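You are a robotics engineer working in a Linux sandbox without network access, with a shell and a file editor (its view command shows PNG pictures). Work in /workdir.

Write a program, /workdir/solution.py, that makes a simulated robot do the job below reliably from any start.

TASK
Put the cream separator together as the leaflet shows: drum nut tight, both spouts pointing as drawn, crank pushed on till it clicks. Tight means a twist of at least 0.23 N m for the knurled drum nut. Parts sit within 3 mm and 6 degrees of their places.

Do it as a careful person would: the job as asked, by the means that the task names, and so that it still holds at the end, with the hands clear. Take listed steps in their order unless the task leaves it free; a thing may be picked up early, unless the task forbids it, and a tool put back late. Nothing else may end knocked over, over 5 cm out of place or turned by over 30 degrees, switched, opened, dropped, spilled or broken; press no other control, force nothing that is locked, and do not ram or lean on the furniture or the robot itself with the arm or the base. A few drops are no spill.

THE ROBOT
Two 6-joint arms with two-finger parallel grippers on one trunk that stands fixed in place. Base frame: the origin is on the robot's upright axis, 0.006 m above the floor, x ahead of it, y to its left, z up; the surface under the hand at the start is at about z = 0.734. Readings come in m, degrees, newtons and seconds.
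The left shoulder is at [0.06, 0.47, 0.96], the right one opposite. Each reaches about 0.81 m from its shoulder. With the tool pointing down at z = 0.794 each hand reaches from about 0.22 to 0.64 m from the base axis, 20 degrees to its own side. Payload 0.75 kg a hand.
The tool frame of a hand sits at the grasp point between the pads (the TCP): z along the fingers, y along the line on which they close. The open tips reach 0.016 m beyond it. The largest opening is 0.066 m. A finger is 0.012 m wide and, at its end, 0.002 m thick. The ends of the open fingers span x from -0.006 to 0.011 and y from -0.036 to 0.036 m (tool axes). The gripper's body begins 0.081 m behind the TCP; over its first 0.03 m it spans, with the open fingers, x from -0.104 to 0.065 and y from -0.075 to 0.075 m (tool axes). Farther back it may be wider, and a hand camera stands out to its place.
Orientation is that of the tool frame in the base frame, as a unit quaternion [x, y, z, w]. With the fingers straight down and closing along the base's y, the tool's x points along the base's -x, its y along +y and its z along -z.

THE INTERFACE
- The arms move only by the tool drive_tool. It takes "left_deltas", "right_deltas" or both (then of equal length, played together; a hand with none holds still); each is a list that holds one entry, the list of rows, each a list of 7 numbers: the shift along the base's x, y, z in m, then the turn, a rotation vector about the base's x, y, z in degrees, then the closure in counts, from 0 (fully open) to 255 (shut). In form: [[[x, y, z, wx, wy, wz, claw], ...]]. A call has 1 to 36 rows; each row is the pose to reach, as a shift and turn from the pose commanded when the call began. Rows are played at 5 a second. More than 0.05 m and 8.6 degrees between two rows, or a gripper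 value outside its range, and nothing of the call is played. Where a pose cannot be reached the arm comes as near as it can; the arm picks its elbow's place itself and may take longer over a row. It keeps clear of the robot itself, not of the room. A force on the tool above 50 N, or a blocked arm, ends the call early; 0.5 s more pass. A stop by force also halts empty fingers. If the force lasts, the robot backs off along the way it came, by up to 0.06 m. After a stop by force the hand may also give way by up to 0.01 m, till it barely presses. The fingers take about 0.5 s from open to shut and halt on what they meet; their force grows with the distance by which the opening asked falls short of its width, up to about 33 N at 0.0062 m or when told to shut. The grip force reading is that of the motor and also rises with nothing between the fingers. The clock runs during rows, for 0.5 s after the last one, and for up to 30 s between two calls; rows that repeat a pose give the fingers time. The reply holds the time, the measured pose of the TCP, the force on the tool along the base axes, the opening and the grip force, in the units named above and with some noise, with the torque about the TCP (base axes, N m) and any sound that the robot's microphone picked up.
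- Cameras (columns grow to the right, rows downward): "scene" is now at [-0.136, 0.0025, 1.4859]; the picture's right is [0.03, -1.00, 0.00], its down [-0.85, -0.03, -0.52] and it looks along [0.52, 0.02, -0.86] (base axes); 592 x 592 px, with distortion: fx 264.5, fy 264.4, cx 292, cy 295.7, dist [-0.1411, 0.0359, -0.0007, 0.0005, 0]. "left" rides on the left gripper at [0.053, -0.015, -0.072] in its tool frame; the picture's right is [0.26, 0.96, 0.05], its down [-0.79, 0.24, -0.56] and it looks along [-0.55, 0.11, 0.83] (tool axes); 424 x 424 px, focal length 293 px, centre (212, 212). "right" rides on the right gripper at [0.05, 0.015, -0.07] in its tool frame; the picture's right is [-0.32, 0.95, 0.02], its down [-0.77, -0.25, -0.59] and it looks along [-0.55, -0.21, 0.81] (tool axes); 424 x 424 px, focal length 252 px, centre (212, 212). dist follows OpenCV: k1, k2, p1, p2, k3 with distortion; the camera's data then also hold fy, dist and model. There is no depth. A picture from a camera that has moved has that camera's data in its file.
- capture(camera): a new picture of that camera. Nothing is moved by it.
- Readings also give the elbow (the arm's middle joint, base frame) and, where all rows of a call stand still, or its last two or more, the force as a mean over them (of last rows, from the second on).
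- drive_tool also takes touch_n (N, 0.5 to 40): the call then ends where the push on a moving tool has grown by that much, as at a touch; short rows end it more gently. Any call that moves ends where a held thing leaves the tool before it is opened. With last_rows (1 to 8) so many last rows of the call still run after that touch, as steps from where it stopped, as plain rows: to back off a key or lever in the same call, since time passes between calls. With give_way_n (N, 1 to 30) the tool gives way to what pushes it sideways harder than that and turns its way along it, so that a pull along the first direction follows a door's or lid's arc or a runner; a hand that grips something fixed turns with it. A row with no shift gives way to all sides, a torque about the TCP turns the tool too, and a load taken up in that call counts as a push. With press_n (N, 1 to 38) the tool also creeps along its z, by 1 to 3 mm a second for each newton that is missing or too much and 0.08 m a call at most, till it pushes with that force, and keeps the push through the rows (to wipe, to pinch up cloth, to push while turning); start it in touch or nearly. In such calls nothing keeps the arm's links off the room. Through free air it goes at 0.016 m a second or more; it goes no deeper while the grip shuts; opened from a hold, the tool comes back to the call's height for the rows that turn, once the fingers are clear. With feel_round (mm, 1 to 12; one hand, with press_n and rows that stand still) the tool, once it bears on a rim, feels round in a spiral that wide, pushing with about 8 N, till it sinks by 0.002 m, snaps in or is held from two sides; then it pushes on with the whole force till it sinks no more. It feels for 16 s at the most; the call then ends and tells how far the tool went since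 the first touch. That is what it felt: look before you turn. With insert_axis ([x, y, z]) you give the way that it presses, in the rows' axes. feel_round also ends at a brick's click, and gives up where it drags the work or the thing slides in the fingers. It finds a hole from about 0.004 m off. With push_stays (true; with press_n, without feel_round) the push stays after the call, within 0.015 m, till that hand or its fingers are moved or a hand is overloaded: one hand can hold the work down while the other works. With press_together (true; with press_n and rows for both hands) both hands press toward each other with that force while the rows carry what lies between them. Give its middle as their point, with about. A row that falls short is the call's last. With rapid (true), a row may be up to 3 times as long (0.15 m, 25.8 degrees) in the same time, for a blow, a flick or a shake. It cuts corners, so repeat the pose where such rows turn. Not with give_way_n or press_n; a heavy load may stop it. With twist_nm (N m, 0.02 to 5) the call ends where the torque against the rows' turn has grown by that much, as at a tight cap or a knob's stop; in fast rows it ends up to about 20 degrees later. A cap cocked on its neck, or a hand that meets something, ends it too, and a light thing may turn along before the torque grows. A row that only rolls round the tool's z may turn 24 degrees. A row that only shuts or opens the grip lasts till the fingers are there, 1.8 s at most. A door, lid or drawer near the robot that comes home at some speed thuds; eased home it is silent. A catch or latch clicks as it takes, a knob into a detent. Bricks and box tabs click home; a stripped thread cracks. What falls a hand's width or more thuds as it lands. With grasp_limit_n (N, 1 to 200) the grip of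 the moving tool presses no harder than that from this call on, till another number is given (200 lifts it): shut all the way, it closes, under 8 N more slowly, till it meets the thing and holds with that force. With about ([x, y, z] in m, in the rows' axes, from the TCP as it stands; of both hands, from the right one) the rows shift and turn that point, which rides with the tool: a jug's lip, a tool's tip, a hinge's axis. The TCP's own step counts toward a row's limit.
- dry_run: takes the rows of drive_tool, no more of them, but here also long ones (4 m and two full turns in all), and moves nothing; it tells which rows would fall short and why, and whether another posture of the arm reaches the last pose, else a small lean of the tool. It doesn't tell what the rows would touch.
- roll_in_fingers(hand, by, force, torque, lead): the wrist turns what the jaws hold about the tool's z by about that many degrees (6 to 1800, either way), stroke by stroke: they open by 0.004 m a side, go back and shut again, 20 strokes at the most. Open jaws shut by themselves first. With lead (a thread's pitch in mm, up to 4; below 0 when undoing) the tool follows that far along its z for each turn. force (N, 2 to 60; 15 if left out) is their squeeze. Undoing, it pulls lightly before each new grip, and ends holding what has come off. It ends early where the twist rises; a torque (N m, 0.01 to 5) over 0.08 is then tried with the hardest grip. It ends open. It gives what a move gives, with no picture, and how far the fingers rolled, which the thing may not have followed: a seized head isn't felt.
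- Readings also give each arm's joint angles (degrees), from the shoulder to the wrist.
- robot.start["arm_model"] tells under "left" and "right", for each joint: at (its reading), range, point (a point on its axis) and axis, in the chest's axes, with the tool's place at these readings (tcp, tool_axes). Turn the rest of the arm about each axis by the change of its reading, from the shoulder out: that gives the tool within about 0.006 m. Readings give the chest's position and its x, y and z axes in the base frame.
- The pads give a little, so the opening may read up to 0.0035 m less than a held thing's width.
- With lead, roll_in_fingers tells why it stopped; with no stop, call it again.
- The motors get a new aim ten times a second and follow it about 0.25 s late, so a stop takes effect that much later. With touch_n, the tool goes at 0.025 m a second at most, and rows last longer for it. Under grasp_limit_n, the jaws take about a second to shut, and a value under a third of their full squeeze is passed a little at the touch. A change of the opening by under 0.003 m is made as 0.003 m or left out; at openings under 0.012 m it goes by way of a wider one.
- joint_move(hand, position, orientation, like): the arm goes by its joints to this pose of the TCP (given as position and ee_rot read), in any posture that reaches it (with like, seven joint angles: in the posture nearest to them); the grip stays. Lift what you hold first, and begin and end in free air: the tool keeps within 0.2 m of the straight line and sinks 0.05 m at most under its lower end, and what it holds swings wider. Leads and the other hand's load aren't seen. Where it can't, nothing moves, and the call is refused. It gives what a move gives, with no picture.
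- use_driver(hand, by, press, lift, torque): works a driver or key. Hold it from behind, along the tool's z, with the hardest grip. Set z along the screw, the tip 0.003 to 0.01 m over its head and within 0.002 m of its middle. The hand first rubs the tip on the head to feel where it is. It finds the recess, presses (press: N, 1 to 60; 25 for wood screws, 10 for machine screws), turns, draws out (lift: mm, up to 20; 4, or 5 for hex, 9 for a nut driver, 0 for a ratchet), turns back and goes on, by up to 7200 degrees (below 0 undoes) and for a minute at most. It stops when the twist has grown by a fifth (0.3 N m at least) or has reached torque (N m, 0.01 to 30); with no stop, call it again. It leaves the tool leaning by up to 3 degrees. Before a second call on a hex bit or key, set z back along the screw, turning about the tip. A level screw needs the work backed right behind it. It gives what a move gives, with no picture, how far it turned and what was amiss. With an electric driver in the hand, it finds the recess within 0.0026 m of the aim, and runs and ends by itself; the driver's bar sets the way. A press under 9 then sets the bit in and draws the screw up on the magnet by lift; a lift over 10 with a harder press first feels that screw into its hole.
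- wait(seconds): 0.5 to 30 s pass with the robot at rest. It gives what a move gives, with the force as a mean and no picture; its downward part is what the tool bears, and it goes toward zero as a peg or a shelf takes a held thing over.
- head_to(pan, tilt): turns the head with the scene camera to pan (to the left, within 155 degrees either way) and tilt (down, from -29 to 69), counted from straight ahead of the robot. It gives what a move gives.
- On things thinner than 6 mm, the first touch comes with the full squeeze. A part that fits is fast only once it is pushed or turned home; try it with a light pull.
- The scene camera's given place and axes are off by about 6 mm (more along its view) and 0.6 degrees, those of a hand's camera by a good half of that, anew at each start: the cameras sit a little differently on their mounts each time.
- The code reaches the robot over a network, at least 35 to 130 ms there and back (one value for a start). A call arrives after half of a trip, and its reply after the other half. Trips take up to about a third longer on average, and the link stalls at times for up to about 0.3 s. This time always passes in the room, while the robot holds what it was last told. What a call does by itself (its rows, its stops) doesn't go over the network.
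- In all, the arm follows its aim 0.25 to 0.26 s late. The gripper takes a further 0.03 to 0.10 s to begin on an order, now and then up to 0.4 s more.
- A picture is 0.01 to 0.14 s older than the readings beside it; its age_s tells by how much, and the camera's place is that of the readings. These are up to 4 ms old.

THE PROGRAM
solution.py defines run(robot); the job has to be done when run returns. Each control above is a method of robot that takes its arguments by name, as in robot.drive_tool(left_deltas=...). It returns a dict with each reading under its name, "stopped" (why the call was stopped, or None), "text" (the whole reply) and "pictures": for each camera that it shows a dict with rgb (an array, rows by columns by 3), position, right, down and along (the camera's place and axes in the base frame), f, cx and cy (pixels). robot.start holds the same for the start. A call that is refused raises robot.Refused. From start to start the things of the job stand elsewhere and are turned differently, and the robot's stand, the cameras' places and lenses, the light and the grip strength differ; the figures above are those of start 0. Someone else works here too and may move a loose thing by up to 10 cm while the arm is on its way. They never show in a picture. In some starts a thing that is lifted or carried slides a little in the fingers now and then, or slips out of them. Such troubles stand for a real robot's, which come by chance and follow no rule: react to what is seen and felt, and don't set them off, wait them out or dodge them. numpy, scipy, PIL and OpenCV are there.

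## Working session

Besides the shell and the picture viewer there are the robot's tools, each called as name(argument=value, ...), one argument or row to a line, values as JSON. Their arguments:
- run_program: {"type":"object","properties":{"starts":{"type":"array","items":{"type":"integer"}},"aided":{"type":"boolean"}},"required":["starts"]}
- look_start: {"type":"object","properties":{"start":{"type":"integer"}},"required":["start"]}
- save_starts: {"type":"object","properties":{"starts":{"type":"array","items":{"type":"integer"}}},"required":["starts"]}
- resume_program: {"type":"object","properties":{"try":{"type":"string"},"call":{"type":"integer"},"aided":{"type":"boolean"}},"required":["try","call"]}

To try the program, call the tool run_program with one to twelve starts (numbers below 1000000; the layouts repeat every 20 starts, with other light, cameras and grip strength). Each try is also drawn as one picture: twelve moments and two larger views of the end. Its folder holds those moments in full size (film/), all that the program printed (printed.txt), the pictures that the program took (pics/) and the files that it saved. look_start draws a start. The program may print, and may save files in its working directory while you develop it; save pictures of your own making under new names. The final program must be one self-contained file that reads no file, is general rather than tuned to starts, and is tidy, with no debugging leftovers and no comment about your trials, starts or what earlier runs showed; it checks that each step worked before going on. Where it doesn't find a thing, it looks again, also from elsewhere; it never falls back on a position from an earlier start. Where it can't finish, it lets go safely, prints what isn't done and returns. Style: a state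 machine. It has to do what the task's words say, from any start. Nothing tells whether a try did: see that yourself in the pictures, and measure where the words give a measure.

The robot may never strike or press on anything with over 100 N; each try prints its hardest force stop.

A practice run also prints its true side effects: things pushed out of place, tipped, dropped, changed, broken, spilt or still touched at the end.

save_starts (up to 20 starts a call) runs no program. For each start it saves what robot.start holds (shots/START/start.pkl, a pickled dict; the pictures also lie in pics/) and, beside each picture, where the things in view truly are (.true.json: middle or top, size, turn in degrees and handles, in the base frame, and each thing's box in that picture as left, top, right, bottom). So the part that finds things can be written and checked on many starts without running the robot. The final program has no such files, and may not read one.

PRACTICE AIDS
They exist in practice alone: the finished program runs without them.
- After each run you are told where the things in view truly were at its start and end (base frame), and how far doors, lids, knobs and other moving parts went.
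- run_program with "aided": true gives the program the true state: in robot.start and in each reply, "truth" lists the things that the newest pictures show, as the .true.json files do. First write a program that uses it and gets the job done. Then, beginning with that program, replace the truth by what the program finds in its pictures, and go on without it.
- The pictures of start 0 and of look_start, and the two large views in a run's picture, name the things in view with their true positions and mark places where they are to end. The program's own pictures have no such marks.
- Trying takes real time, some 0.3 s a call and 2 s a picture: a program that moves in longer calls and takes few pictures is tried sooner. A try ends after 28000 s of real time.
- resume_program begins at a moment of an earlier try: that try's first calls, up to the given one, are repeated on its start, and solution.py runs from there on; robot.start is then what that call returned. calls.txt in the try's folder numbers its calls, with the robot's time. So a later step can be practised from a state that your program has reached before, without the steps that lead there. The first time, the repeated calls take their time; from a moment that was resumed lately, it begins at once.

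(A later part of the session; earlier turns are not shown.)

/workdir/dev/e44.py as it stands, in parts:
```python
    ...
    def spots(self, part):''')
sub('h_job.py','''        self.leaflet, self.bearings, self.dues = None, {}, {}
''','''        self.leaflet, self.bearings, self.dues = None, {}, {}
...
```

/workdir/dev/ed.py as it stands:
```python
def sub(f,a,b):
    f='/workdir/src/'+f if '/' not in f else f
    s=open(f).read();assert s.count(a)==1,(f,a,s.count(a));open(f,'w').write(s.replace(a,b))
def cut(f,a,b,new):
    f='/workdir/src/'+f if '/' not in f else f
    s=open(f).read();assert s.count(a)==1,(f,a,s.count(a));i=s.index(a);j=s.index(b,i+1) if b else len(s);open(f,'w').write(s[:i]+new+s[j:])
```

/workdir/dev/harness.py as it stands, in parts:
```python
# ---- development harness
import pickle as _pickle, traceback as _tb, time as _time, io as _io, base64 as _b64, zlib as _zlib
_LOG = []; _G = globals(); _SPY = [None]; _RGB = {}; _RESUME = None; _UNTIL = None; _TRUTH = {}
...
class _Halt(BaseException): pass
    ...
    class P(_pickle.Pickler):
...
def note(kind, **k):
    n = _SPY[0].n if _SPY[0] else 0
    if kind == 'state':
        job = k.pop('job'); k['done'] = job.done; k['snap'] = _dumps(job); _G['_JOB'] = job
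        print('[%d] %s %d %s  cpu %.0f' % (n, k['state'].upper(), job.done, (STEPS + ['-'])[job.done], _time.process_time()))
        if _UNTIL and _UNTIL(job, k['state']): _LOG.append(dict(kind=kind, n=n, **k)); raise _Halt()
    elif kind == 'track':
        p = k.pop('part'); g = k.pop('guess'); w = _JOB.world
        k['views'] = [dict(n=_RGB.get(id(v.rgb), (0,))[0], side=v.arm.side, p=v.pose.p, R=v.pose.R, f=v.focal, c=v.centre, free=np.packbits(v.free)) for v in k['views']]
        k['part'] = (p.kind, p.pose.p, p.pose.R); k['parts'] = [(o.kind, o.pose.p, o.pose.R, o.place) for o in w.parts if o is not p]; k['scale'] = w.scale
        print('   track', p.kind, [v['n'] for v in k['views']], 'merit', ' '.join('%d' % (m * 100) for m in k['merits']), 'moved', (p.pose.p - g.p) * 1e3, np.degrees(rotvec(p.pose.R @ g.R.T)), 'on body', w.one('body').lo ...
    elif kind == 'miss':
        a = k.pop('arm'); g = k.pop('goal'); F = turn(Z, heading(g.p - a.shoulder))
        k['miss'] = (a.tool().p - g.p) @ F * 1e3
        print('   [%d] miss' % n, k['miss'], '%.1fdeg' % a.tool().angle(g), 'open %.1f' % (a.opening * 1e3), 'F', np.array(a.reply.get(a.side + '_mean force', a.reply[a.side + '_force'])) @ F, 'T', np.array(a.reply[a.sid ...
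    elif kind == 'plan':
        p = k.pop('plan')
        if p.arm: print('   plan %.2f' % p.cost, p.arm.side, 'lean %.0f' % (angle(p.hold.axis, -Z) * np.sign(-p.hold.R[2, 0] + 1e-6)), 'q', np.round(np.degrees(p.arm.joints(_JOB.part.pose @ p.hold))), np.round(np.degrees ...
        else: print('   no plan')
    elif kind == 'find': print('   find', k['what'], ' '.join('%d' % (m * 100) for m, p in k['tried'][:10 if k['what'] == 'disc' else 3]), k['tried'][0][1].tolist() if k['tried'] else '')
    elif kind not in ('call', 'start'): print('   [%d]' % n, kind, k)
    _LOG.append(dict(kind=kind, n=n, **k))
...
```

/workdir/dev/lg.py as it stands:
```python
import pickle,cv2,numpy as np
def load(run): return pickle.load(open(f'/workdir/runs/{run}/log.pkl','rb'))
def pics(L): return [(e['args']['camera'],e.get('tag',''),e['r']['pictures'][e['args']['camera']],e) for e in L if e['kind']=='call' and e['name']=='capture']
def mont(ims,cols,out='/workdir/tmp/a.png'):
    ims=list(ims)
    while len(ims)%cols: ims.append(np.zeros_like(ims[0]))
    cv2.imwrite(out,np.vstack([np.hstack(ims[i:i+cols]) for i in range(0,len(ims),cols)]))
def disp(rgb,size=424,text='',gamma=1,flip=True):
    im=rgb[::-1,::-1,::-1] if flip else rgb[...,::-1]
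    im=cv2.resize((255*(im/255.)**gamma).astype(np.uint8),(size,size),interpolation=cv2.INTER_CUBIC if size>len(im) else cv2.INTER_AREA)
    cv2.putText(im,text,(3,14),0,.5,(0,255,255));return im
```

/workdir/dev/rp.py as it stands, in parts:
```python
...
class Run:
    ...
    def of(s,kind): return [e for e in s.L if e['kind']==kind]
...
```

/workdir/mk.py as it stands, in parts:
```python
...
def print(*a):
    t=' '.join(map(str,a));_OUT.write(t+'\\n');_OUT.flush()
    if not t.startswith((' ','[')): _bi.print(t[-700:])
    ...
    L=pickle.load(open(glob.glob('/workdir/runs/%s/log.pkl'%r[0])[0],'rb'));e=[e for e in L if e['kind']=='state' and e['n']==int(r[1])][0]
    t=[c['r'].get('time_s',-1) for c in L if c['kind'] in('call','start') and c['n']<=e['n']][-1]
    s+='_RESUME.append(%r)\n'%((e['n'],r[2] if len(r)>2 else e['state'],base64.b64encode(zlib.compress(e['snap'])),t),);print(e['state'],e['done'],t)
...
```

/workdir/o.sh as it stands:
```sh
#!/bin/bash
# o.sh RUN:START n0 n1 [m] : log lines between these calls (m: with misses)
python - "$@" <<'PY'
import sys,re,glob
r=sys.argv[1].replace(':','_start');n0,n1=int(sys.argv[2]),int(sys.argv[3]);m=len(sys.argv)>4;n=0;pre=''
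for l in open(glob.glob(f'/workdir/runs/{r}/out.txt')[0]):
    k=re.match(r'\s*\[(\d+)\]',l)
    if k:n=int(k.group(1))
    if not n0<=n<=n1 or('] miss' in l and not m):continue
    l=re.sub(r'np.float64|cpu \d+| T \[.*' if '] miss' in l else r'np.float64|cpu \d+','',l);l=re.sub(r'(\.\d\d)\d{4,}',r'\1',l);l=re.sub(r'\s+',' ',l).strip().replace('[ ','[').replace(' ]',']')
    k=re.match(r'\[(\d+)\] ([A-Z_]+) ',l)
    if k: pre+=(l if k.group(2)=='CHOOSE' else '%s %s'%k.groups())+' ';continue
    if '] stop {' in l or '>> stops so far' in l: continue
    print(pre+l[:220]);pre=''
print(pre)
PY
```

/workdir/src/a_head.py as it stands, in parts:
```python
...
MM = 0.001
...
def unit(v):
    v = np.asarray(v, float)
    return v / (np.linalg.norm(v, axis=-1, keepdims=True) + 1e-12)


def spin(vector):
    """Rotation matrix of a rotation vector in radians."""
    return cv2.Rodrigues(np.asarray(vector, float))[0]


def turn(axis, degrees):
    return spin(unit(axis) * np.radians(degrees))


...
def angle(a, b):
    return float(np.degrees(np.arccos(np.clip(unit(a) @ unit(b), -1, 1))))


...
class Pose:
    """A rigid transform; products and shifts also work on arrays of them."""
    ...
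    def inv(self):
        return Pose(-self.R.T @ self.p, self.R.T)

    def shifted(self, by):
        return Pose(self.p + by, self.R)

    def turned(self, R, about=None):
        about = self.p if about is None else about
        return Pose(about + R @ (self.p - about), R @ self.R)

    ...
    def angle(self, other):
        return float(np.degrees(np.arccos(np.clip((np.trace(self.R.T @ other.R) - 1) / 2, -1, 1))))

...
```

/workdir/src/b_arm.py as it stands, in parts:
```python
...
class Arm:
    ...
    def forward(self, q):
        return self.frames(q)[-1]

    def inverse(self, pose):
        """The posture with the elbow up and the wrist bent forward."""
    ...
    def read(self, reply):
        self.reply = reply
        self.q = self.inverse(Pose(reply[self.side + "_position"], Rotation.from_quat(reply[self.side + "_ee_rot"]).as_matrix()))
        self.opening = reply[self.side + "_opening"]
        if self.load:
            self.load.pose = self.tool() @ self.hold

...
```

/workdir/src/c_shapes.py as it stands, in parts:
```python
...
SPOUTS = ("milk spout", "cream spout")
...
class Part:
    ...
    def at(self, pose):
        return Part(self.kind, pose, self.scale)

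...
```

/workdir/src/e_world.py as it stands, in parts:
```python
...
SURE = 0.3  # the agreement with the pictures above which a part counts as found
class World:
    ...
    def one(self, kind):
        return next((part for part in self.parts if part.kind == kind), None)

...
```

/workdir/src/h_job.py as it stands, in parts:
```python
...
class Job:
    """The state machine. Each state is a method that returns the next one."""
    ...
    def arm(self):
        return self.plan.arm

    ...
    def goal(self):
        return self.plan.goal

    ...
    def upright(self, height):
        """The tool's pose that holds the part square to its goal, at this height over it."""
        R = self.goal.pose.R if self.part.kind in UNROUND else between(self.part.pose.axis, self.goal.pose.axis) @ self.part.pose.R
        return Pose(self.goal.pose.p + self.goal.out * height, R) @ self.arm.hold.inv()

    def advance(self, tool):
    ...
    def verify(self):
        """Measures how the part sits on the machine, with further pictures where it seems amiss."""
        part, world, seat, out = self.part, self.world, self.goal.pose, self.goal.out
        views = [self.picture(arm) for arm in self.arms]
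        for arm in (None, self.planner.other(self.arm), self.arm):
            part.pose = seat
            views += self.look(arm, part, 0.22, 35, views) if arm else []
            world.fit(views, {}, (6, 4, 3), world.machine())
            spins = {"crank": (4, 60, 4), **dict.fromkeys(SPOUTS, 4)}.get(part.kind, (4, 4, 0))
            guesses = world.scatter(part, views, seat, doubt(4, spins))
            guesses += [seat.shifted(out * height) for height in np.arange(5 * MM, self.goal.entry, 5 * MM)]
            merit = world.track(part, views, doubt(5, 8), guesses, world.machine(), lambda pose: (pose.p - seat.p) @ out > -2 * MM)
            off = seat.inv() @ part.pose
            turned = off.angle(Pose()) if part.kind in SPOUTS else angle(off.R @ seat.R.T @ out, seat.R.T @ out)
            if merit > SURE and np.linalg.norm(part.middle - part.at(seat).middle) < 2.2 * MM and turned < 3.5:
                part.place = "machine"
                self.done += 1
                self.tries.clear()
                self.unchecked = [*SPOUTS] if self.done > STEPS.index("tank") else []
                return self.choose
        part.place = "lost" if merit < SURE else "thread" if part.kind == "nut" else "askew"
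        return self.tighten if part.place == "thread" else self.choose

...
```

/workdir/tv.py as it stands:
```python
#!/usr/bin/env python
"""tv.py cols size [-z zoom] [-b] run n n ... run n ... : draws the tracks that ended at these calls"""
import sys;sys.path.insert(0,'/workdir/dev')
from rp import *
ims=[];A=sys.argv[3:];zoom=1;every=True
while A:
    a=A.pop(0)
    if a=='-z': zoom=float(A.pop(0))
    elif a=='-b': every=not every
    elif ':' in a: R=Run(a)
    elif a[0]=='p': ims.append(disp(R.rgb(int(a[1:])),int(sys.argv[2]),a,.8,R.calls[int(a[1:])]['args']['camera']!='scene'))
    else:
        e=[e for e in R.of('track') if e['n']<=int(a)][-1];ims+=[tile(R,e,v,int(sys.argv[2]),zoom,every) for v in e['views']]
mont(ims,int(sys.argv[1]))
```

resume_program(
  try="037_start203",
  call=908,
)

```text
start 203: the program ran to its end; ended at 1924 s after 67 calls; force stops 0; side effects: sep tank is still touched; picture: runs/040_start203/film.png
truly, at the start (base frame, m): rubber sealing ring middle [0.329, -0.338, 0.758], turned -106.0 degrees; disc carrier middle [0.367, -0.007, 0.778], turned -61.0 degrees; cone disc middle [0.312, 0.482, 0.778], turned 3.0 degrees; cone disc middle [0.317, 0.393, 0.778], turned -75.0 degrees; cone disc middle [0.322, 0.304, 0.778], turned 22.0 degrees; cone disc middle [0.327, 0.215, 0.778], turned 126.0 degrees; cone disc middle [0.401, 0.487, 0.778], turned -139.0 degrees; cone disc middle [0.406, 0.398, 0.778], turned -145.0 degrees; cone disc middle [0.411, 0.309, 0.778], turned -116.0 degrees; cone disc middle [0.416, 0.22, 0.778], turned -49.0 degrees; brass top disc middle [0.404, 0.117, 0.759], turned -163.0 degrees; drum cover middle [0.343, -0.106, 0.784], turned -62.0 degrees; white milk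 spout middle [0.669, -0.142, 0.78], turned 76.0 degrees; yellow cream spout middle [0.674, 0.125, 0.773], turned -88.0 degrees; float chamber middle [0.552, 0.319, 0.766], turned -53.0 degrees; red float middle [0.609, 0.442, 0.757], turned 109.0 degrees
truly, at the end (base frame, m): drum cover middle [0.519, 0.024, 0.923], turned -89.0 degrees; white milk spout middle [0.516, 0.067, 0.9], turned -174.0 degrees; yellow cream spout middle [0.409, -0.025, 0.773], turned -110.0 degrees; float chamber middle [0.416, 0.117, 0.775], turned 133.0 degrees; milk tank middle [0.259, 0.135, 0.809], turned 130.0 degrees; white tap plug middle [0.332, -0.254, 0.805], turned -79.0 degrees; knurled drum nut middle [0.519, 0.024, 0.969], turned -18.0 degrees; crank handle middle [0.463, -0.156, 0.757], turned -165.0 degrees; ring rest middle [0.327, -0.344, 0.75], turned -98.0 degrees; drying board middle [0.364, 0.352, 0.768], turned -87.0 degrees
search: out of reach
search: out of reach
Giving up: too many tries to find the cream spout.
Not done: 1 x cream spout, 1 x chamber, 1 x float, 1 x tank, 1 x plug, 1 x crank
wall 346 cpu 80 calls 824
```

resume_program(
  try="037_start205",
  call=757,
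)

```text
start 205: the program ran to its end; ended at 1751 s after 200 calls; force stops 0; side effects: none; picture: runs/041_start205/film.png
truly, at the start (base frame, m): rubber sealing ring middle [0.453, -0.168, 0.753], turned -100.0 degrees; disc carrier middle [0.322, 0.101, 0.77], turned 7.0 degrees; cone disc middle [0.234, 0.454, 0.77], turned -55.0 degrees; cone disc middle [0.256, 0.375, 0.77], turned 20.0 degrees; cone disc middle [0.278, 0.295, 0.77], turned 130.0 degrees; cone disc middle [0.299, 0.216, 0.77], turned 59.0 degrees; cone disc middle [0.314, 0.476, 0.77], turned 16.0 degrees; cone disc middle [0.335, 0.397, 0.77], turned 66.0 degrees; cone disc middle [0.357, 0.317, 0.77], turned -83.0 degrees; cone disc middle [0.379, 0.238, 0.77], turned -179.0 degrees; brass top disc middle [0.295, 0.572, 0.753], turned 173.0 degrees; drum cover middle [0.366, 0.011, 0.776], turned -97.0 degrees; white milk spout middle [0.622, 0.122, 0.772], turned 31.0 degrees; yellow cream spout middle [0.609, -0.09, 0.765], turned 113.0 degrees; float chamber middle [0.506, 0.403, 0.759], turned -20.0 degrees; red float middle [0.434, -0.026, 0.751], turned 64.0 degrees
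truly, at the end (base frame, m): white milk spout middle [0.453, 0.123, 0.883], turned -174.0 degrees; yellow cream spout middle [0.417, 0.078, 0.937], turned -84.0 degrees; float chamber middle [0.458, 0.082, 0.977], turned -39.0 degrees; milk tank middle [0.458, 0.083, 1.037], turned 22.0 degrees; white tap plug middle [0.287, -0.147, 0.795], turned 125.0 degrees; crank handle middle [0.454, -0.328, 0.75], turned 156.0 degrees; plug holder middle [0.287, -0.147, 0.756], turned -92.0 degrees; drying board middle [0.306, 0.346, 0.761], turned -75.0 degrees
wall 447 cpu 37 calls 957
```

```bash
cd /workdir && ./o.sh 040:203 0 2000 m | cut -c1-130; ./o.sh 041:205 0 2000 | cut -c1-170
```

```text
[757] CHOOSE 14 cream spout 757 SEARCH search: out of reach
758 RECOVER [758] CHOOSE 14 cream spout 758 SEARCH search: out of reach
763 RECOVER [763] CHOOSE 14 cream spout 763 SEARCH track chamber [778, 771, 773, 784, 780] merit -100 moved [0. 0. 0.] [0. 0. 0.] 
find tank 16 15 13 [0.262, 0.148]
find cream spout 19 14 3 [0.326, 0.476]
find chamber 28 17 15 [0.388, -0.023]
find float 11 10 8 [0.317, 0.404]
track chamber [778, 771, 773, 784, 780] merit -100 moved [0. 0. 0.] [0. 0. 0.] on body
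track plug [794, 792, 790, 771] merit -100 moved [0. 0. 0.] [0. 0. 0.] on body
track plug [784, 790] merit 13 13 13 moved [-0.1 3.9 -4.5] [-8.4 -2.1 5.6] on body
track plug [794, 792, 790, 771] merit -100 moved [0. 0. 0.] [0. 0. 0.] on body
track plug [784, 790] merit 12 12 moved [-0.3 2. 1.1] [-8.8 -2. 4.3] on body
track stand [786, 784, 792] merit 34 34 34 34 32 moved [-0.9 4.4 8.] [6.3 0.1 6.3] on body
track stand [790, 786, 792] merit -100 moved [0. 0. 0.] [0. 0. 0.] on body
track stand [792, 790, 786, 784] merit 29 29 29 29 29 moved [5.3 0.7 3.7] [1.4 -10.5 2.4] on body
track stand [771, 765, 778, 780] merit -100 moved [0. 0. 0.] [0. 0. 0.] on body
track stand [792, 790, 786, 784] merit 31 30 30 31 30 moved [-0.1 -2. 7.6] [-2. -7.1 3.4] on body
find cream spout 19 14 3 [0.326, 0.476]
find chamber 28 17 15 [0.388, -0.023]
find float 11 10 8 [0.317, 0.404]
find tank 16 15 9 [0.262, 0.148]
find plug 24 23 23 [0.782, 0.663]
find crank 15 8 5 [0.27, -0.448]
find stand 34 30 30 [0.337, -0.236]
track chamber [778, 771, 773, 784, 780] merit -100 moved [0. 0. 0.] [0. 0. 0.] on body
track plug [794, 792, 790, 771] merit -100 moved [0. 0. 0.] [0. 0. 0.] on body
track plug [784, 790] merit 13 13 13 moved [-0.1 3.9 -4.5] [-8.4 -2.1 5.6] on body
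track plug [794, 792, 790, 771] merit -100 moved [0. 0. 0.] [0. 0. 0.] on body
track plug [784, 790] merit 12 12 moved [-0.3 2. 1.1] [-8.8 -2. 4.3] on body
track stand [786, 784, 792] merit 34 34 34 34 32 moved [-0.9 4.4 8.] [6.3 0.1 6.3] on body
track stand [790, 786, 792] merit -100 moved [0. 0. 0.] [0. 0. 0.] on body
track stand [792, 790, 786, 784] merit 29 29 29 29 29 moved [5.3 0.7 3.7] [1.4 -10.5 2.4] on body
track stand [771, 765, 778, 780] merit -100 moved [0. 0. 0.] [0. 0. 0.] on body
track stand [792, 790, 786, 784] merit 31 30 30 31 30 moved [-0.1 -2. 7.6] [-2. -7.1 3.4] on body
find cream spout 19 14 3 [0.326, 0.476]
find chamber 28 17 15 [0.388, -0.023]
find float 11 10 8 [0.317, 0.404]
find tank 16 15 9 [0.262, 0.148]
find plug 24 23 23 [0.782, 0.663]
find crank 15 8 5 [0.27, -0.448]
find stand 34 30 30 [0.337, -0.236]
track chamber [778, 771, 773, 784, 780] merit -100 moved [0. 0. 0.] [0. 0. 0.] on body
track plug [794, 792, 790, 771] merit -100 moved [0. 0. 0.] [0. 0. 0.] on body
track plug [784, 790] merit 13 13 13 moved [-0.1 3.9 -4.5] [-8.4 -2.1 5.6] on body
track plug [794, 792, 790, 771] merit -100 moved [0. 0. 0.] [0. 0. 0.] on body
track plug [784, 790] merit 12 12 moved [-0.3 2. 1.1] [-8.8 -2. 4.3] on body
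track stand [786, 784, 792] merit 34 34 34 34 32 moved [-0.9 4.4 8.] [6.3 0.1 6.3] on body
track stand [790, 786, 792] merit -100 moved [0. 0. 0.] [0. 0. 0.] on body
track stand [792, 790, 786, 784] merit 29 29 29 29 29 moved [5.3 0.7 3.7] [1.4 -10.5 2.4] on body
track stand [771, 765, 778, 780] merit -100 moved [0. 0. 0.] [0. 0. 0.] on body
track stand [792, 790, 786, 784] merit 31 30 30 31 30 moved [-0.1 -2. 7.6] [-2. -7.1 3.4] on body
find cream spout 19 14 3 [0.326, 0.476]
find chamber 28 17 15 [0.388, -0.023]
find float 11 10 8 [0.317, 0.404]
find tank 16 15 9 [0.262, 0.148]
find plug 24 23 23 [0.782, 0.663]
find crank 15 8 5 [0.27, -0.448]
find stand 34 30 30 [0.337, -0.236]
[794] CHOOSE 14 cream spout 794 SEARCH find cream spout 0 0 0 [0.397, -0.095]
[798] CHOOSE 14 cream spout 798 SEARCH track tank [812, 814, 810, 808, 804] merit -100 moved [0. 0. 0.] [0. 0. 0.] on body
track cream spout [808, 804, 812, 806, 810] merit 42 41 41 42 41 moved [1.8 -1.8 6.5] [-2.3 -5.6 2.8] on body
track chamber [810, 814, 812, 804] merit -100 moved [0. 0. 0.] [0. 0. 0.] on body
find tank 20 19 13 [0.287, 0.136]
find cream spout 36 3 2 [0.37, -0.003]
find chamber 25 14 13 [0.433, 0.131]
find float 15 14 11 [0.321, 0.312]
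track cream spout [808, 804, 812, 806, 810] merit 42 41 41 42 41 moved [1.8 -1.8 6.5] [-2.3 -5.6 2.8] on body
track chamber [810, 814, 812, 804] merit -100 moved [0. 0. 0.] [0. 0. 0.] on body
track tank [812, 814, 810, 808, 804] merit -100 moved [0. 0. 0.] [0. 0. 0.] on body
track plug [822, 804, 820] merit 25 25 24 25 23 moved [-2.3 2.2 1.1] [0.4 7.6 -4.4] on body
track plug [800, 804] merit 24 24 23 24 moved [-2.4 3.3 1.7] [-11.2 1. -7.4] on body
track plug [812, 808, 814, 810] merit -100 moved [0. 0. 0.] [0. 0. 0.] on body
track crank [802, 810, 800] merit 21 21 17 17 20 13 moved [-0.5 0.8 2.] [5. -3.7 0.4] on body
track stand [812, 814, 820] merit 39 39 moved [-4.1 3.1 6.1] [4.8 3.3 4.7] on body
track stand [818, 814, 820] merit 38 23 38 36 moved [-0.1 0.6 5.2] [3.8 1.8 4.6] on body
track stand [820, 818, 812, 814] merit 36 33 31 31 36 moved [1.3 -3.3 2.1] [-5.3 -3.1 -3.3] on body
track stand [820, 814, 818, 812] merit 31 31 31 31 30 moved [1.2 1.3 5.3] [14.6 -9.3 3.8] on body
track stand [814, 804, 812, 810, 820] merit 27 27 26 moved [-1.4 0.7 5.2] [1.8 3. -0.1] on body
track stand [814, 820, 804, 812, 818] merit 25 25 moved [0.4 -1.2 2.3] [-3.6 -1.2 -2.9] on body
find cream spout 36 3 2 [0.37, -0.003]
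find chamber 25 14 13 [0.433, 0.131]
find float 15 14 11 [0.321, 0.312]
find tank 20 19 13 [0.287, 0.136]
find plug 22 21 20 [0.249, -0.3]
find crank 22 17 17 [0.565, -0.557]
find stand 41 28 28 [0.314, 0.49]
track cream spout [808, 804, 812, 806, 810] merit 42 41 41 42 41 moved [1.8 -1.8 6.5] [-2.3 -5.6 2.8] on body
track chamber [810, 814, 812, 804] merit -100 moved [0. 0. 0.] [0. 0. 0.] on body
track tank [812, 814, 810, 808, 804] merit -100 moved [0. 0. 0.] [0. 0. 0.] on body
track plug [822, 804, 820] merit 25 25 24 25 23 moved [-2.3 2.2 1.1] [0.4 7.6 -4.4] on body
track plug [800, 804] merit 24 24 23 24 moved [-2.4 3.3 1.7] [-11.2 1. -7.4] on body
track plug [812, 808, 814, 810] merit -100 moved [0. 0. 0.] [0. 0. 0.] on body
track crank [802, 810, 800] merit 21 21 17 17 20 13 moved [-0.5 0.8 2.] [5. -3.7 0.4] on body
track stand [812, 814, 820] merit 39 39 moved [-4.1 3.1 6.1] [4.8 3.3 4.7] on body
track stand [818, 814, 820] merit 38 23 38 36 moved [-0.1 0.6 5.2] [3.8 1.8 4.6] on body
track stand [820, 818, 812, 814] merit 36 33 31 31 36 moved [1.3 -3.3 2.1] [-5.3 -3.1 -3.3] on body
track stand [820, 814, 818, 812] merit 31 31 31 31 30 moved [1.2 1.3 5.3] [14.6 -9.3 3.8] on body
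track stand [814, 804, 812, 810, 820] merit 27 27 26 moved [-1.4 0.7 5.2] [1.8 3. -0.1] on body
track stand [814, 820, 804, 812, 818] merit 25 25 moved [0.4 -1.2 2.3] [-3.6 -1.2 -2.9] on body
find cream spout 36 3 2 [0.37, -0.003]
find chamber 25 14 13 [0.433, 0.131]
find float 15 14 11 [0.321, 0.312]
find tank 20 19 13 [0.287, 0.136]
find plug 22 21 20 [0.249, -0.3]
find crank 22 17 17 [0.565, -0.557]
find stand 41 28 28 [0.314, 0.49]
track cream spout [808, 804, 812, 806, 810] merit 42 41 41 42 41 moved [1.8 -1.8 6.5] [-2.3 -5.6 2.8] on body
track chamber [810, 814, 812, 804] merit -100 moved [0. 0. 0.] [0. 0. 0.] on body
track tank [812, 814, 810, 808, 804] merit -100 moved [0. 0. 0.] [0. 0. 0.] on body
track plug [822, 804, 820] merit 25 25 24 25 23 moved [-2.3 2.2 1.1] [0.4 7.6 -4.4] on body
track plug [800, 804] merit 24 24 23 24 moved [-2.4 3.3 1.7] [-11.2 1. -7.4] on body
track plug [812, 808, 814, 810] merit -100 moved [0. 0. 0.] [0. 0. 0.] on body
track crank [802, 810, 800] merit 21 21 17 17 20 13 moved [-0.5 0.8 2.] [5. -3.7 0.4] on body
find cream spout 36 3 2 [0.37, -0.003]
find chamber 25 14 13 [0.433, 0.131]
find float 15 14 8 [0.321, 0.312]
find tank 20 19 13 [0.287, 0.136]
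find plug 22 21 20 [0.249, -0.3]
find crank 22 17 17 [0.565, -0.557]
[822] CHOOSE 14 cream spout 822 SEARCH Giving up: too many tries to find the cream spout.
822 GIVE_UP 822 FINISH 824 REPORT Not done: 1 x cream spout, 1 x chamber, 1 x float, 1 x tank, 1 x plug, 1 x crank
wall 346 calls 824

[757] CHOOSE 14 cream spout 757 SEARCH track cream spout [766, 768, 772, 770, 778] merit 78 78 78 78 78 moved [-4.4 -8.3 6.6] [-8.1 0.3 0.4] on body
track float [778, 784] merit 43 43 moved [-1.3 0.3 -1.9] [1.7 4.6 0.] on body
track float [778, 784, 780] merit -100 moved [0. 0. 0.] [0. 0. 0.] on body
track float [786, 778, 784, 780] merit 34 34 moved [2.2 1.6 0.3] [3.5 -5.6 -0.1] on body
track float [766, 772, 774, 760] merit 42 41 40 42 moved [2.5 8.3 2.9] [6.5 -4.9 -1.] on body
track float [780, 784, 786, 778] merit 34 34 moved [-1.2 -0. -0.3] [-0.7 3. -0.] on body
find tank 78 [0.645, -0.347]
find cream spout 69 1 [0.462, -0.094]
find chamber 68 0 0 [0.508, 0.404]
find float 69 30 28 [0.417, -0.019]
track plug [786, 784] merit 22 19 17 22 21 moved [4. 1. -5.5] [-3.6 2.3 -0.5] on body
track plug [766, 772, 774] merit -100 moved [0. 0. 0.] [0. 0. 0.] on body
track plug [784, 778, 786] merit 25 25 22 22 23 moved [-12.7 0.9 -3.6] [0.2 8.8 -4.3] on body
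track stand [784, 778] merit 39 39 39 moved [1.8 5.5 1.2] [3.2 -9.4 5.5] on body
track stand [784, 778] merit 45 34 45 45 37 moved [-1.6 6.7 0.5] [-2.7 -9. 4.6] on body
track stand [772, 778, 780] merit 42 39 39 40 42 moved [-0.5 6.7 -0.7] [9.6 0.2 -1.5] on body
track stand [780, 786, 784] merit -100 moved [0. 0. 0.] [0. 0. 0.] on body
track stand [786, 784, 778, 780] merit -100 moved [0. 0. 0.] [0. 0. 0.] on body
find plug 41 23 21 [0.286, -0.145]
find crank 71 20 6 [0.494, -0.295]
find stand 73 40 39 [0.285, -0.145]
track plug [766, 772, 774] merit -100 moved [0. 0. 0.] [0. 0. 0.] on body
track plug [786, 784] merit 22 19 17 22 21 moved [4. 1. -5.5] [-3.6 2.3 -0.5] on body
track plug [766, 772, 774] merit -100 moved [0. 0. 0.] [0. 0. 0.] on body
track plug [784, 778, 786] merit 25 25 22 22 23 moved [-12.7 0.9 -3.6] [0.2 8.8 -4.3] on body
track plug [784] merit 22 22 22 21 22 moved [2.9 -3. -4.3] [-4.1 -1.5 -1.5] on body
find plug 57 41 23 [0.286, -0.145]
[788] CHOOSE 14 cream spout plan 0.50 right lean 25 q [52. -39. 72. -37. 56. 82.] [59. -37. 70. 10. 32. -29.]
788 APPROACH track cream spout [790] merit 80 80 80 moved [0.2 -0.6 0.2] [-0. 0. 0.3] on body
790 GRASP 799 LIFT 800 CARRY 802 ALIGN track cream spout [803] merit 74 51 74 74 71 70 moved [-0.5 2.8 0.7] [-1.2 -0.6 -2.8] on body [-179.8 -23.1 48.5]
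803 LOWER 810 RELEASE [813] CHOOSE 14 cream spout plan 0.19 left lean 15 q [-58. -49. 92. -22. 43. 83.] [-48. -50. 57. -4. 69. 12.]
813 APPROACH track cream spout [816] merit 77 71 77 moved [0.4 -2.2 -1.4] [-0. 0. -0.2] on body
816 GRASP 825 LIFT 826 CARRY 827 ALIGN track cream spout [830, 829] merit 60 24 61 60 53 53 moved [4.9 -7.5 1.7] [-3.2 -1.4 -8.2] on body [-0.3 -16.2 254.3]
830 LOWER track cream spout [837, 838] merit 64 64 64 moved [0.7 -0.6 -0.8] [0.2 -0.1 -0.2] on body [-0.2 0.1 203.4]
847 RELEASE 850 VERIFY track cream spout [851, 852] merit 75 71 75 74 52 moved [0.1 -0.9 -0.1] [-0.1 -0.1 0.] on body [-0. -1. 184.2]
[852] CHOOSE 15 chamber plan 0.09 left lean 15 q [-1. -49. 96. -4. 29. 7.] [-39. -51. 51. 2. 75. -10.]
852 APPROACH track chamber [854] merit 75 75 moved [0.1 0.3 -0.3] [0. -0. -0.] on body
854 GRASP 860 LIFT 861 CARRY 863 ALIGN track chamber [866, 865] merit 62 41 61 61 moved [4.5 -1.8 -4.5] [0.4 0.6 2.2] on body [8.3 0.8 258.7]
866 LOWER 875 RELEASE 878 VERIFY track chamber [879, 880] merit 70 69 69 43 moved [-0.7 -0.8 -0.1] [-0.1 0.1 0.] on body [-0.9 -0.8 234.3]
[880] CHOOSE 16 float plan 1.62 left lean 35 q [-64. -18. 41. 38. 63. -91.] [-45. -61. 75. 5. 42. -9.]
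880 APPROACH track float [883] merit 77 77 77 moved [0.1 0.2 0.1] [0. 0. -0.] on body
883 GRASP 889 LIFT 890 CARRY 892 ALIGN track float [895, 894] merit 71 59 70 70 moved [2. -1.2 -0.9] [-0.3 -0.6 -1.1] on body [1.9 -0.8 295.]
895 LOWER track float [900, 901] merit 71 71 71 moved [-0.4 -0.6 0.1] [0.1 -0.3 -3.3] on body [-0.8 0.1 265.6]
910 RELEASE 913 VERIFY track float [914, 915] merit 79 78 77 77 78 27 moved [-1.4 0.2 -0.] [0.2 -1. -0.] on body [-1.4 0.4 238.7]
[915] CHOOSE 17 tank plan 0.91 right lean 49 q [30. -32. 67. -71. 30. 83.] [57. -50. 47. 22. 48. -44.]
915 APPROACH track tank [917] merit 72 69 72 moved [1.8 -0.3 -1.2] [-0. 0. -0.] on body
917 GRASP 925 LIFT 926 CARRY 929 ALIGN track tank [934, 931, 933] merit 82 80 79 81 81 81 moved [2.7 0.1 2.8] [-1.3 -3. -0.2] on body [1.1 -0.6 300.7]
934 LOWER 944 RELEASE 947 VERIFY track tank [948, 949] merit 75 54 71 75 75 75 53 moved [0.9 2.2 2.6] [2.5 -1.7 -0.] on body [1.2 2.2 273.1]
track tank [948, 949, 951] merit 77 57 77 77 77 77 65 moved [1.3 2.2 2.3] [2.6 -1.8 -0.] on body [1.7 2.2 272.8]
track tank [948, 949, 951, 953] merit 77 59 77 77 77 77 63 moved [1.4 2. 2.2] [2.5 -1.7 0.] on body [1.7 1.9 272.7]
[953] CHOOSE 18 plug 953 CHECK_SPOUT [955] bearing {'what': 'milk spout', 'off': -0.0}
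[955] CHOOSE 18 plug 955 CHECK_SPOUT [957] bearing {'what': 'cream spout', 'off': 0.0}
[957] CHOOSE 18 plug plan 0.16 left lean 35 q [-69. -32. 54. -2. 33. 2.] [-44. -63. 58. -1. 61. 1.]
957 APPROACH wall 447 calls 957
```

```bash
cd /workdir && sed -i "s/t=\[c\['r'\].get('time_s',-1) for c in L if c\['kind'\] in('call','start') and c\['n'\]<=e\['n'\]\]/t=[c['r']['time_s'] for c in L if c['kind'] in('call','start') and c['n']<=e['n'] and 'time_s' in c['r']]/" mk.py && sed -i "s/^        print('   track', p.kind,/        if sys._getframe(2).f_code.co_name != 'settle': print('   track', p.kind,/; s/^import pickle as _pickle,/import sys, pickle as _pickle,/" dev/harness.py && grep -c "'time_s' in" mk.py; ./o.sh 041:205 929 947 m | cut -c1-100; ./tv.py 3 426 041:205 934 953
```

```text
1
929 ALIGN track tank [934, 931, 933] merit 82 80 79 81 81 81 moved [2.7 0.1 2.8] [-1.3 -3. -0.2] on 
934 LOWER [935] miss [-0.9 1.9 0.1] 0.6deg open 3.2 F [-6.8 2.3 -1.]
[936] miss [0. -1.4 3.2] 0.1deg open 3.2 F [23.1 -1. 5.2]
[937] miss [1.2 0.5 -3.2] 0.3deg open 3.2 F [25.6 -3.3 5.4]
[938] miss [0.7 1.6 -0.3] 0.4deg open 3.2 F [25.2 -3.2 3.9]
[939] miss [0.1 0.6 -1.7] 0.2deg open 3.2 F [25. -2.2 4.5]
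[940] miss [0.9 -1. 2.8] 0.5deg open 3.2 F [25.1 -1.9 3.2]
[941] miss [-0.1 2.5 0.7] 0.4deg open 3.2 F [23.6 -3. 3.6]
[942] miss [-0.3 1.6 0.5] 0.3deg open 3.2 F [6. 1. -4.4]
[943] miss [0.2 -0.1 3.7] 0.4deg open 3.2 F [22.3 -1.4 4.5]
[944] miss [-0.2 0. 1.3] 0.7deg open 3.2 F [23.8 -1.2 5.6]
944 RELEASE 947 VERIFY track tank [948, 949] merit 75 54 71 75 75 75 53 moved [0.9 2.2 2.6] [2.5 -1.
track tank [948, 949, 951] merit 77 57 77 77 77 77 65 moved [1.3 2.2 2.3] [2.6 -1.8 -0.] on body [1.
track tank [948, 949, 951, 953] merit 77 59 77 77 77 77 63 moved [1.4 2. 2.2] [2.5 -1.7 0.] on body 
```

View /workdir/tmp/a.png

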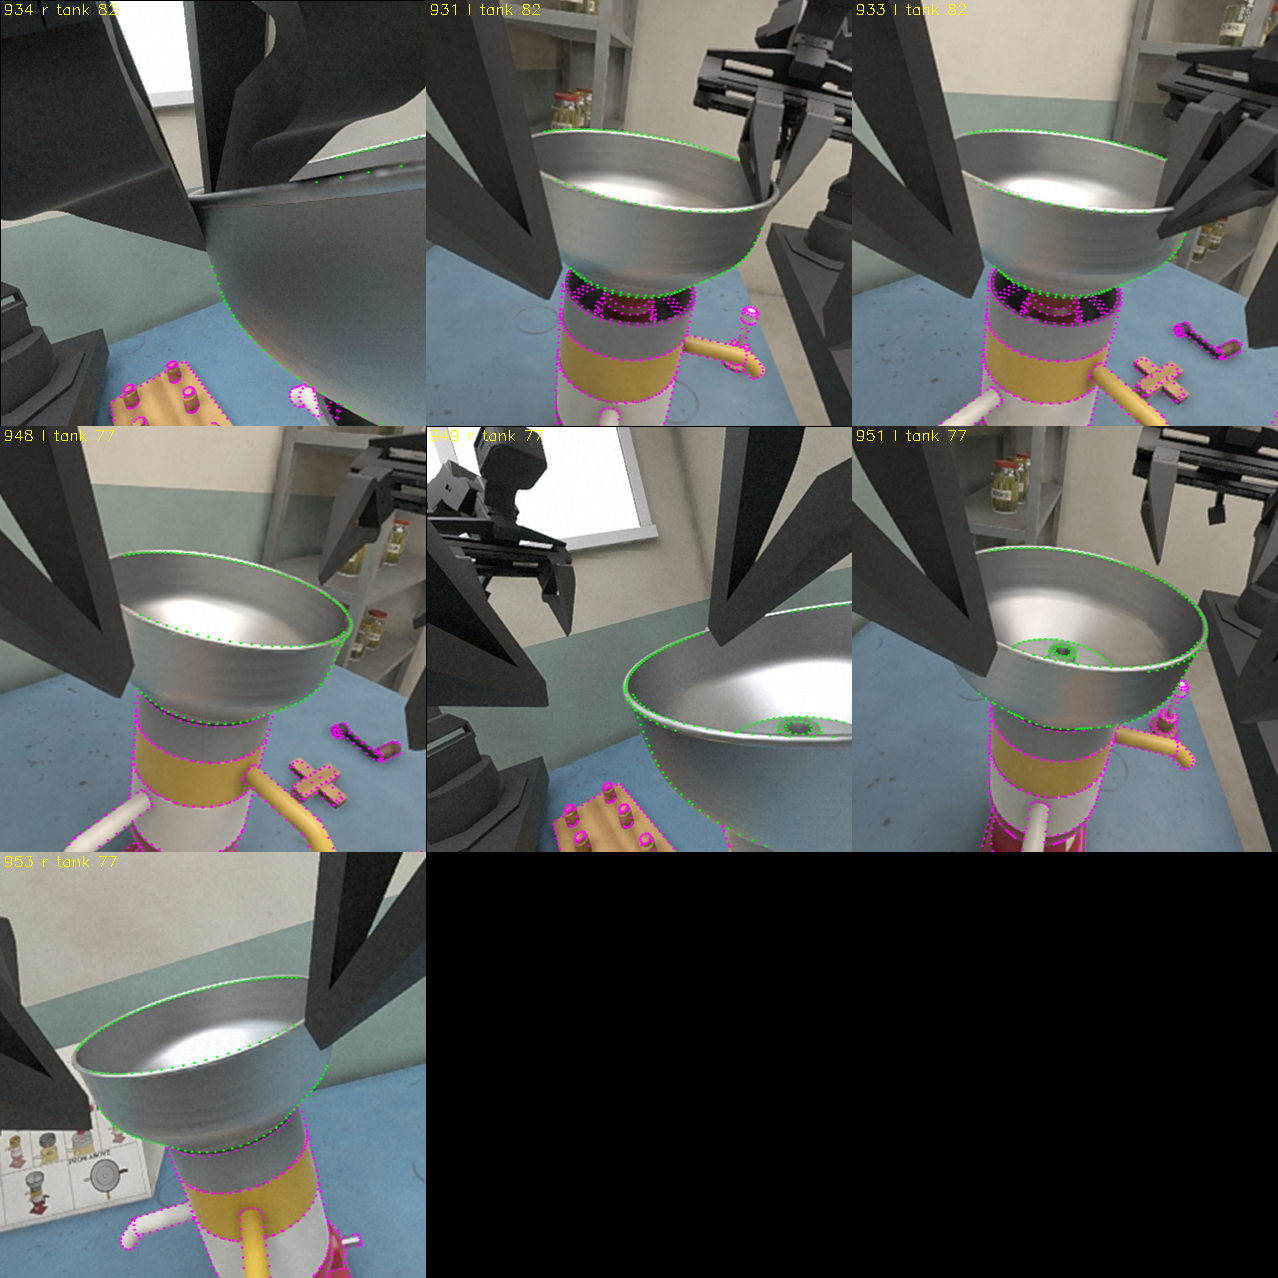

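```bash
cd /workdir/dev && cat > t47.py <<'E'
"""aim and reading of each joint per call"""
from rp import *
def series(R,n0,n1):
    job=R.job(n0);a=job.arm;out=[];aim=a.aim;e0=[e for e in R.of('state') if e['n']<=n0][-1]['n'];out.append((e0,aim,a.q))
    for n in range(e0+1,n1+1):
        c=R.calls[n]
        if a.side+'_deltas' not in c['args']: continue
        row=np.array(c['args'][a.side+'_deltas'][0][-1]);P=a.forward(aim);aim=a.inverse(Pose(P.p+row[:3],spin(np.radians(row[3:6]))@P.R));a.read(c['r']);out.append((n,aim,a.q))
    return out
if __name__=='__main__':
  np.set_printoptions(precision=2,floatmode='fixed',sign=' ')
  A=sys.argv[1:]
  while A:
    S=series(Run(A[0]),int(A[1]),int(A[2]));A=A[3:];print()
    for (n,aim,q),(_,a0,q0) in zip(S[1:],S): print(n,'daim',np.degrees(aim-a0),'dq',np.degrees(q-q0),'lag',np.degrees(q-aim))
E
python t47.py 041:205 934 944 037:203 860 872
```

```text
935 daim [-1.15  0.20  0.26  2.83  0.83 -0.65] dq [-0.70  0.18  0.10  2.62  0.62 -0.78] lag [ 0.14  0.50  0.63 -0.25  0.14  0.49]
936 daim [-0.32 -2.42  1.62  1.03 -1.55 -1.25] dq [-0.48  0.01  0.68  0.87 -0.52 -0.97] lag [-0.01  2.93 -0.31 -0.42  1.17  0.78]
937 daim [ 0.54 -0.32  1.99  0.55 -1.65 -0.88] dq [ 0.14 -0.03  2.29  0.99 -2.03 -1.10] lag [-0.41  3.22 -0.01  0.02  0.78  0.55]
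938 daim [ 0.01 -0.33  0.79  0.19 -0.46 -0.33] dq [ 0.09 -0.27  0.75  0.29 -0.55 -0.42] lag [-0.33  3.28 -0.04  0.12  0.70  0.46]
939 daim [-0.48 -0.11  0.17 -0.35  0.02 -0.04] dq [ 0.04 -0.23  0.69 -0.42 -0.52 -0.04] lag [ 0.18  3.16  0.48  0.05  0.16  0.46]
940 daim [-0.07 -0.02  0.59  0.46 -0.93 -0.39] dq [-0.16  0.01  0.13  0.35 -0.44 -0.42] lag [ 0.09  3.19  0.02 -0.06  0.65  0.43]
941 daim [ 0.51  0.00  0.28 -0.07  0.71  0.06] dq [ 0.36 -0.13  0.46 -0.21 -0.10 -0.01] lag [-0.06  3.05  0.20 -0.20 -0.16  0.36]
942 daim [-0.45 -0.02  0.21  0.27 -0.66 -0.13] dq [-0.08 -0.06  0.13  0.02 -0.07  0.06] lag [ 0.30  3.01  0.13 -0.45  0.43  0.55]
943 daim [-0.20 -0.01  0.77  0.58 -0.68 -0.69] dq [-0.23  0.04  0.06  0.41 -0.11 -0.51] lag [ 0.28  3.07 -0.59 -0.63  1.00  0.73]
944 daim [ 0.01  0.01  0.51  0.14 -0.31 -0.11] dq [ 0.01 -0.26  0.99  0.38 -0.84 -0.76] lag [ 0.28  2.80 -0.11 -0.39  0.47  0.08]

861 daim [-1.88 -3.55  3.61  4.16 -0.62 -1.97] dq [-1.61 -1.40  3.31  3.92 -0.78 -1.35] lag [ 0.22  2.71  0.37 -0.40  0.23  0.84]
862 daim [ 0.28 -0.15  1.40  0.05 -1.21 -0.71] dq [ 0.01 -0.10  0.96  0.35 -0.70 -0.80] lag [-0.05  2.76 -0.07 -0.11  0.74  0.74]
863 daim [-0.33 -0.28  1.72  0.37 -1.22 -0.94] dq [-0.19 -0.37  2.36  0.35 -1.86 -1.34] lag [ 0.08  2.67  0.58 -0.12  0.09  0.35]
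864 daim [ 0.26 -0.06  0.08  0.12  0.40  0.67] dq [ 0.05 -0.03  0.01 -0.01  0.20  0.65] lag [-0.13  2.70  0.50 -0.25 -0.11  0.33]
865 daim [ 0.23 -0.06  0.48 -0.33 -0.96 -0.41] dq [ 0.14  0.01  0.33  0.03 -0.61 -0.47] lag [-0.21  2.77  0.35  0.11  0.24  0.27]
866 daim [ 0.08 -0.07  0.12 -0.17 -0.06  0.45] dq [ 0.12 -0.18  0.42 -0.09 -0.28 -0.07] lag [-0.17  2.66  0.65  0.19  0.02 -0.25]
867 daim [-0.41 -0.10  1.03  0.75 -0.64 -0.85] dq [-0.16  0.03  0.25  0.44 -0.22 -0.30] lag [ 0.09  2.79 -0.13 -0.11  0.44  0.29]
868 daim [ 0.18 -0.09  0.61  0.01 -0.32 -0.19] dq [ 0.03 -0.26  0.68  0.05 -0.45 -0.38] lag [-0.05  2.62 -0.06 -0.07  0.31  0.10]
869 daim [ 0.02 -0.03  0.38  0.07 -0.22 -0.04] dq [ 0.08 -0.11  0.30 -0.12 -0.17 -0.07] lag [ 0.01  2.54 -0.14 -0.26  0.36  0.07]
870 daim [-0.21  0.06  0.96  0.52 -0.64 -0.57] dq [ 0.02 -0.27  0.78  0.05 -0.60 -0.64] lag [ 0.23  2.21 -0.32 -0.73  0.40 -0.01]
871 daim [-0.13 -0.27  0.76  0.61 -0.54 -0.26] dq [-0.10 -0.55  1.58  1.11 -1.13 -0.88] lag [ 0.26  1.92  0.50 -0.23 -0.18 -0.63]
872 daim [-0.03 -0.55  0.55 -0.10 -0.53 -0.13] dq [-0.10 -0.04  0.02  0.07  0.06 -0.10] lag [ 0.19  2.43 -0.03 -0.06  0.41 -0.60]
```

```bash
cd /workdir; ls dev | tr '\n' ' '
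```

```text
ba.py cams1.pkl e1.py e2.py e27.py e28.py e29.py e30.py e31.py e32.py e33.py e34.py e35.py e36.py e37.py e38.py e39.py e40.py e41.py e42.py e43.py e44.py e45.py ed.py err0.pkl fake.py fr.py gen.py harness.py init0.py lay.py lg.py mkw.py off.py plot.py rp.py s1.py s2.py s3.py s4.py s5.py s6.py s7.py state.pkl state2.pkl state3.pkl t1.py t10.py t11.py t12.py t13.py t14.py t15.py t16.py t17.py t18.py t19.py t2.py t20.py t21.py t22.py t23.py t24.py t25.py t26.py t27.py t28.py t29.py t3.py t30.py t31.py t32.py t33.py t34.py t35.py t36.py t37.py t38.py t39.py t4.py t40.py t41.py t42.py t43.py t44.py t45.py t46.py t47.py t5.py t6.py t7.py t8.py t9.py v.py w w0.pkl w1.pkl w2.pkl w3.pkl w4.pkl w5.pkl w6.pkl w7.pkl w8.pkl w9.pkl why.py x_c.py x_grip.py x_nut.py x_old.py x_p.py x_plug.py x_rep.py x_survey.py 
```

```bash
cd /workdir && cat > dev/t48.py <<'E'
"""verifications that failed, and fits that were lifted again"""
import glob,re,sys,collections
C=collections.Counter();N=collections.Counter()
for f in sorted(glob.glob('/workdir/runs/0%s_start*/out.txt'%sys.argv[1])):
    S=re.findall(r'^\[(\d+)\] ([A-Z_]+) (\d+) (.*?)  ',open(f).read(),re.M)
    for a,b in zip(S,S[1:]):
        if a[1]=='VERIFY' and a[2]==b[2] or a[1] in('LOWER','PRESS','ENGAGE') and b[1]=='LIFT': print(f.split('/')[3],a,b[1])
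E
python dev/t48.py '[23][79]'; cat > dev/e46.py <<'E'
from ed import *
sub('h_job.py','''        return Pose(self.goal.pose.p + self.goal.out * height, R) @ self.arm.hold.inv()
''','''        pose = Pose(self.goal.pose.p + self.goal.out * height, R)
        if self.part.kind == "tank" and not self.parking:  # its far edge goes in first: a catch there would not be felt
            towards, share = unit(R @ self.arm.hold.inv().p * [1, 1, 0]), np.clip(height / 0.005, 0, 1)
            pose = pose.turned(turn(np.cross(towards, Z), 4 * share)).shifted(towards * 1.2 * MM * share)
        return pose @ self.arm.hold.inv()
''')
sub('h_job.py','''            if merit > SURE and np.linalg.norm(part.middle - part.at(seat).middle) < 2.2 * MM and turned < 3.5:''','''            perched = part.kind in (*SPOUTS, "chamber", "tank") and angle(off.axis, Z) > 1.6
            if merit > SURE and np.linalg.norm(part.middle - part.at(seat).middle) < 2.2 * MM and turned < 3.5 and not perched:''')
E
cd dev; python e46.py; cd ..; cat > tmp/x.py <<'E'

def _patch(job):
    if not hasattr(job,'unchecked'):
        job.unchecked=[*SPOUTS] if job.done>17 else [];job.astray=set()
_choose=Job.choose;_N=[0]
def choose(self):
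    if self.done==18 and not self.unchecked and _N[0]<6:
        _N[0]+=1;self.done=17;self.world.one('tank').place='askew'
    return _choose(self)
Job.choose=choose
E
./mk.py -r 037_start203 908 -r 037_start205 757 -x tmp/x.py -u 'job.done>17 and state=="approach" or state=="give_up"'
```

```text
027_start3 ('520', 'ENGAGE', '12', 'nut') LIFT
027_start9 ('478', 'ENGAGE', '12', 'nut') LIFT
029_start204 ('824', 'VERIFY', '17', 'tank') CHOOSE
029_start204 ('854', 'VERIFY', '17', 'tank') CHOOSE
029_start204 ('925', 'VERIFY', '18', 'plug') CHOOSE
029_start204 ('954', 'PRESS', '18', 'plug') LIFT
029_start207 ('478', 'ENGAGE', '12', 'nut') LIFT
029_start214 ('925', 'VERIFY', '18', 'plug') CHOOSE
029_start214 ('969', 'VERIFY', '18', 'plug') CHOOSE
029_start214 ('1010', 'VERIFY', '18', 'plug') CHOOSE
029_start214 ('1049', 'VERIFY', '18', 'plug') CHOOSE
029_start215 ('660', 'LOWER', '13', 'milk spout') LIFT
029_start215 ('680', 'LOWER', '13', 'milk spout') LIFT
029_start215 ('701', 'LOWER', '13', 'milk spout') LIFT
029_start215 ('720', 'LOWER', '13', 'milk spout') LIFT
029_start216 ('834', 'LOWER', '17', 'tank') LIFT
029_start216 ('901', 'VERIFY', '18', 'plug') CHOOSE
029_start219 ('869', 'LOWER', '17', 'tank') LIFT
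037_start200 ('774', 'VERIFY', '16', 'float') CHOOSE
037_start202 ('827', 'VERIFY', '17', 'tank') CHOOSE
037_start202 ('859', 'VERIFY', '17', 'tank') CHOOSE
037_start203 ('875', 'VERIFY', '17', 'tank') CHOOSE
037_start208 ('826', 'VERIFY', '17', 'tank') CHOOSE
037_start218 ('752', 'LOWER', '17', 'tank') LIFT
choose 18 1699.4
choose 14 1380.2
```

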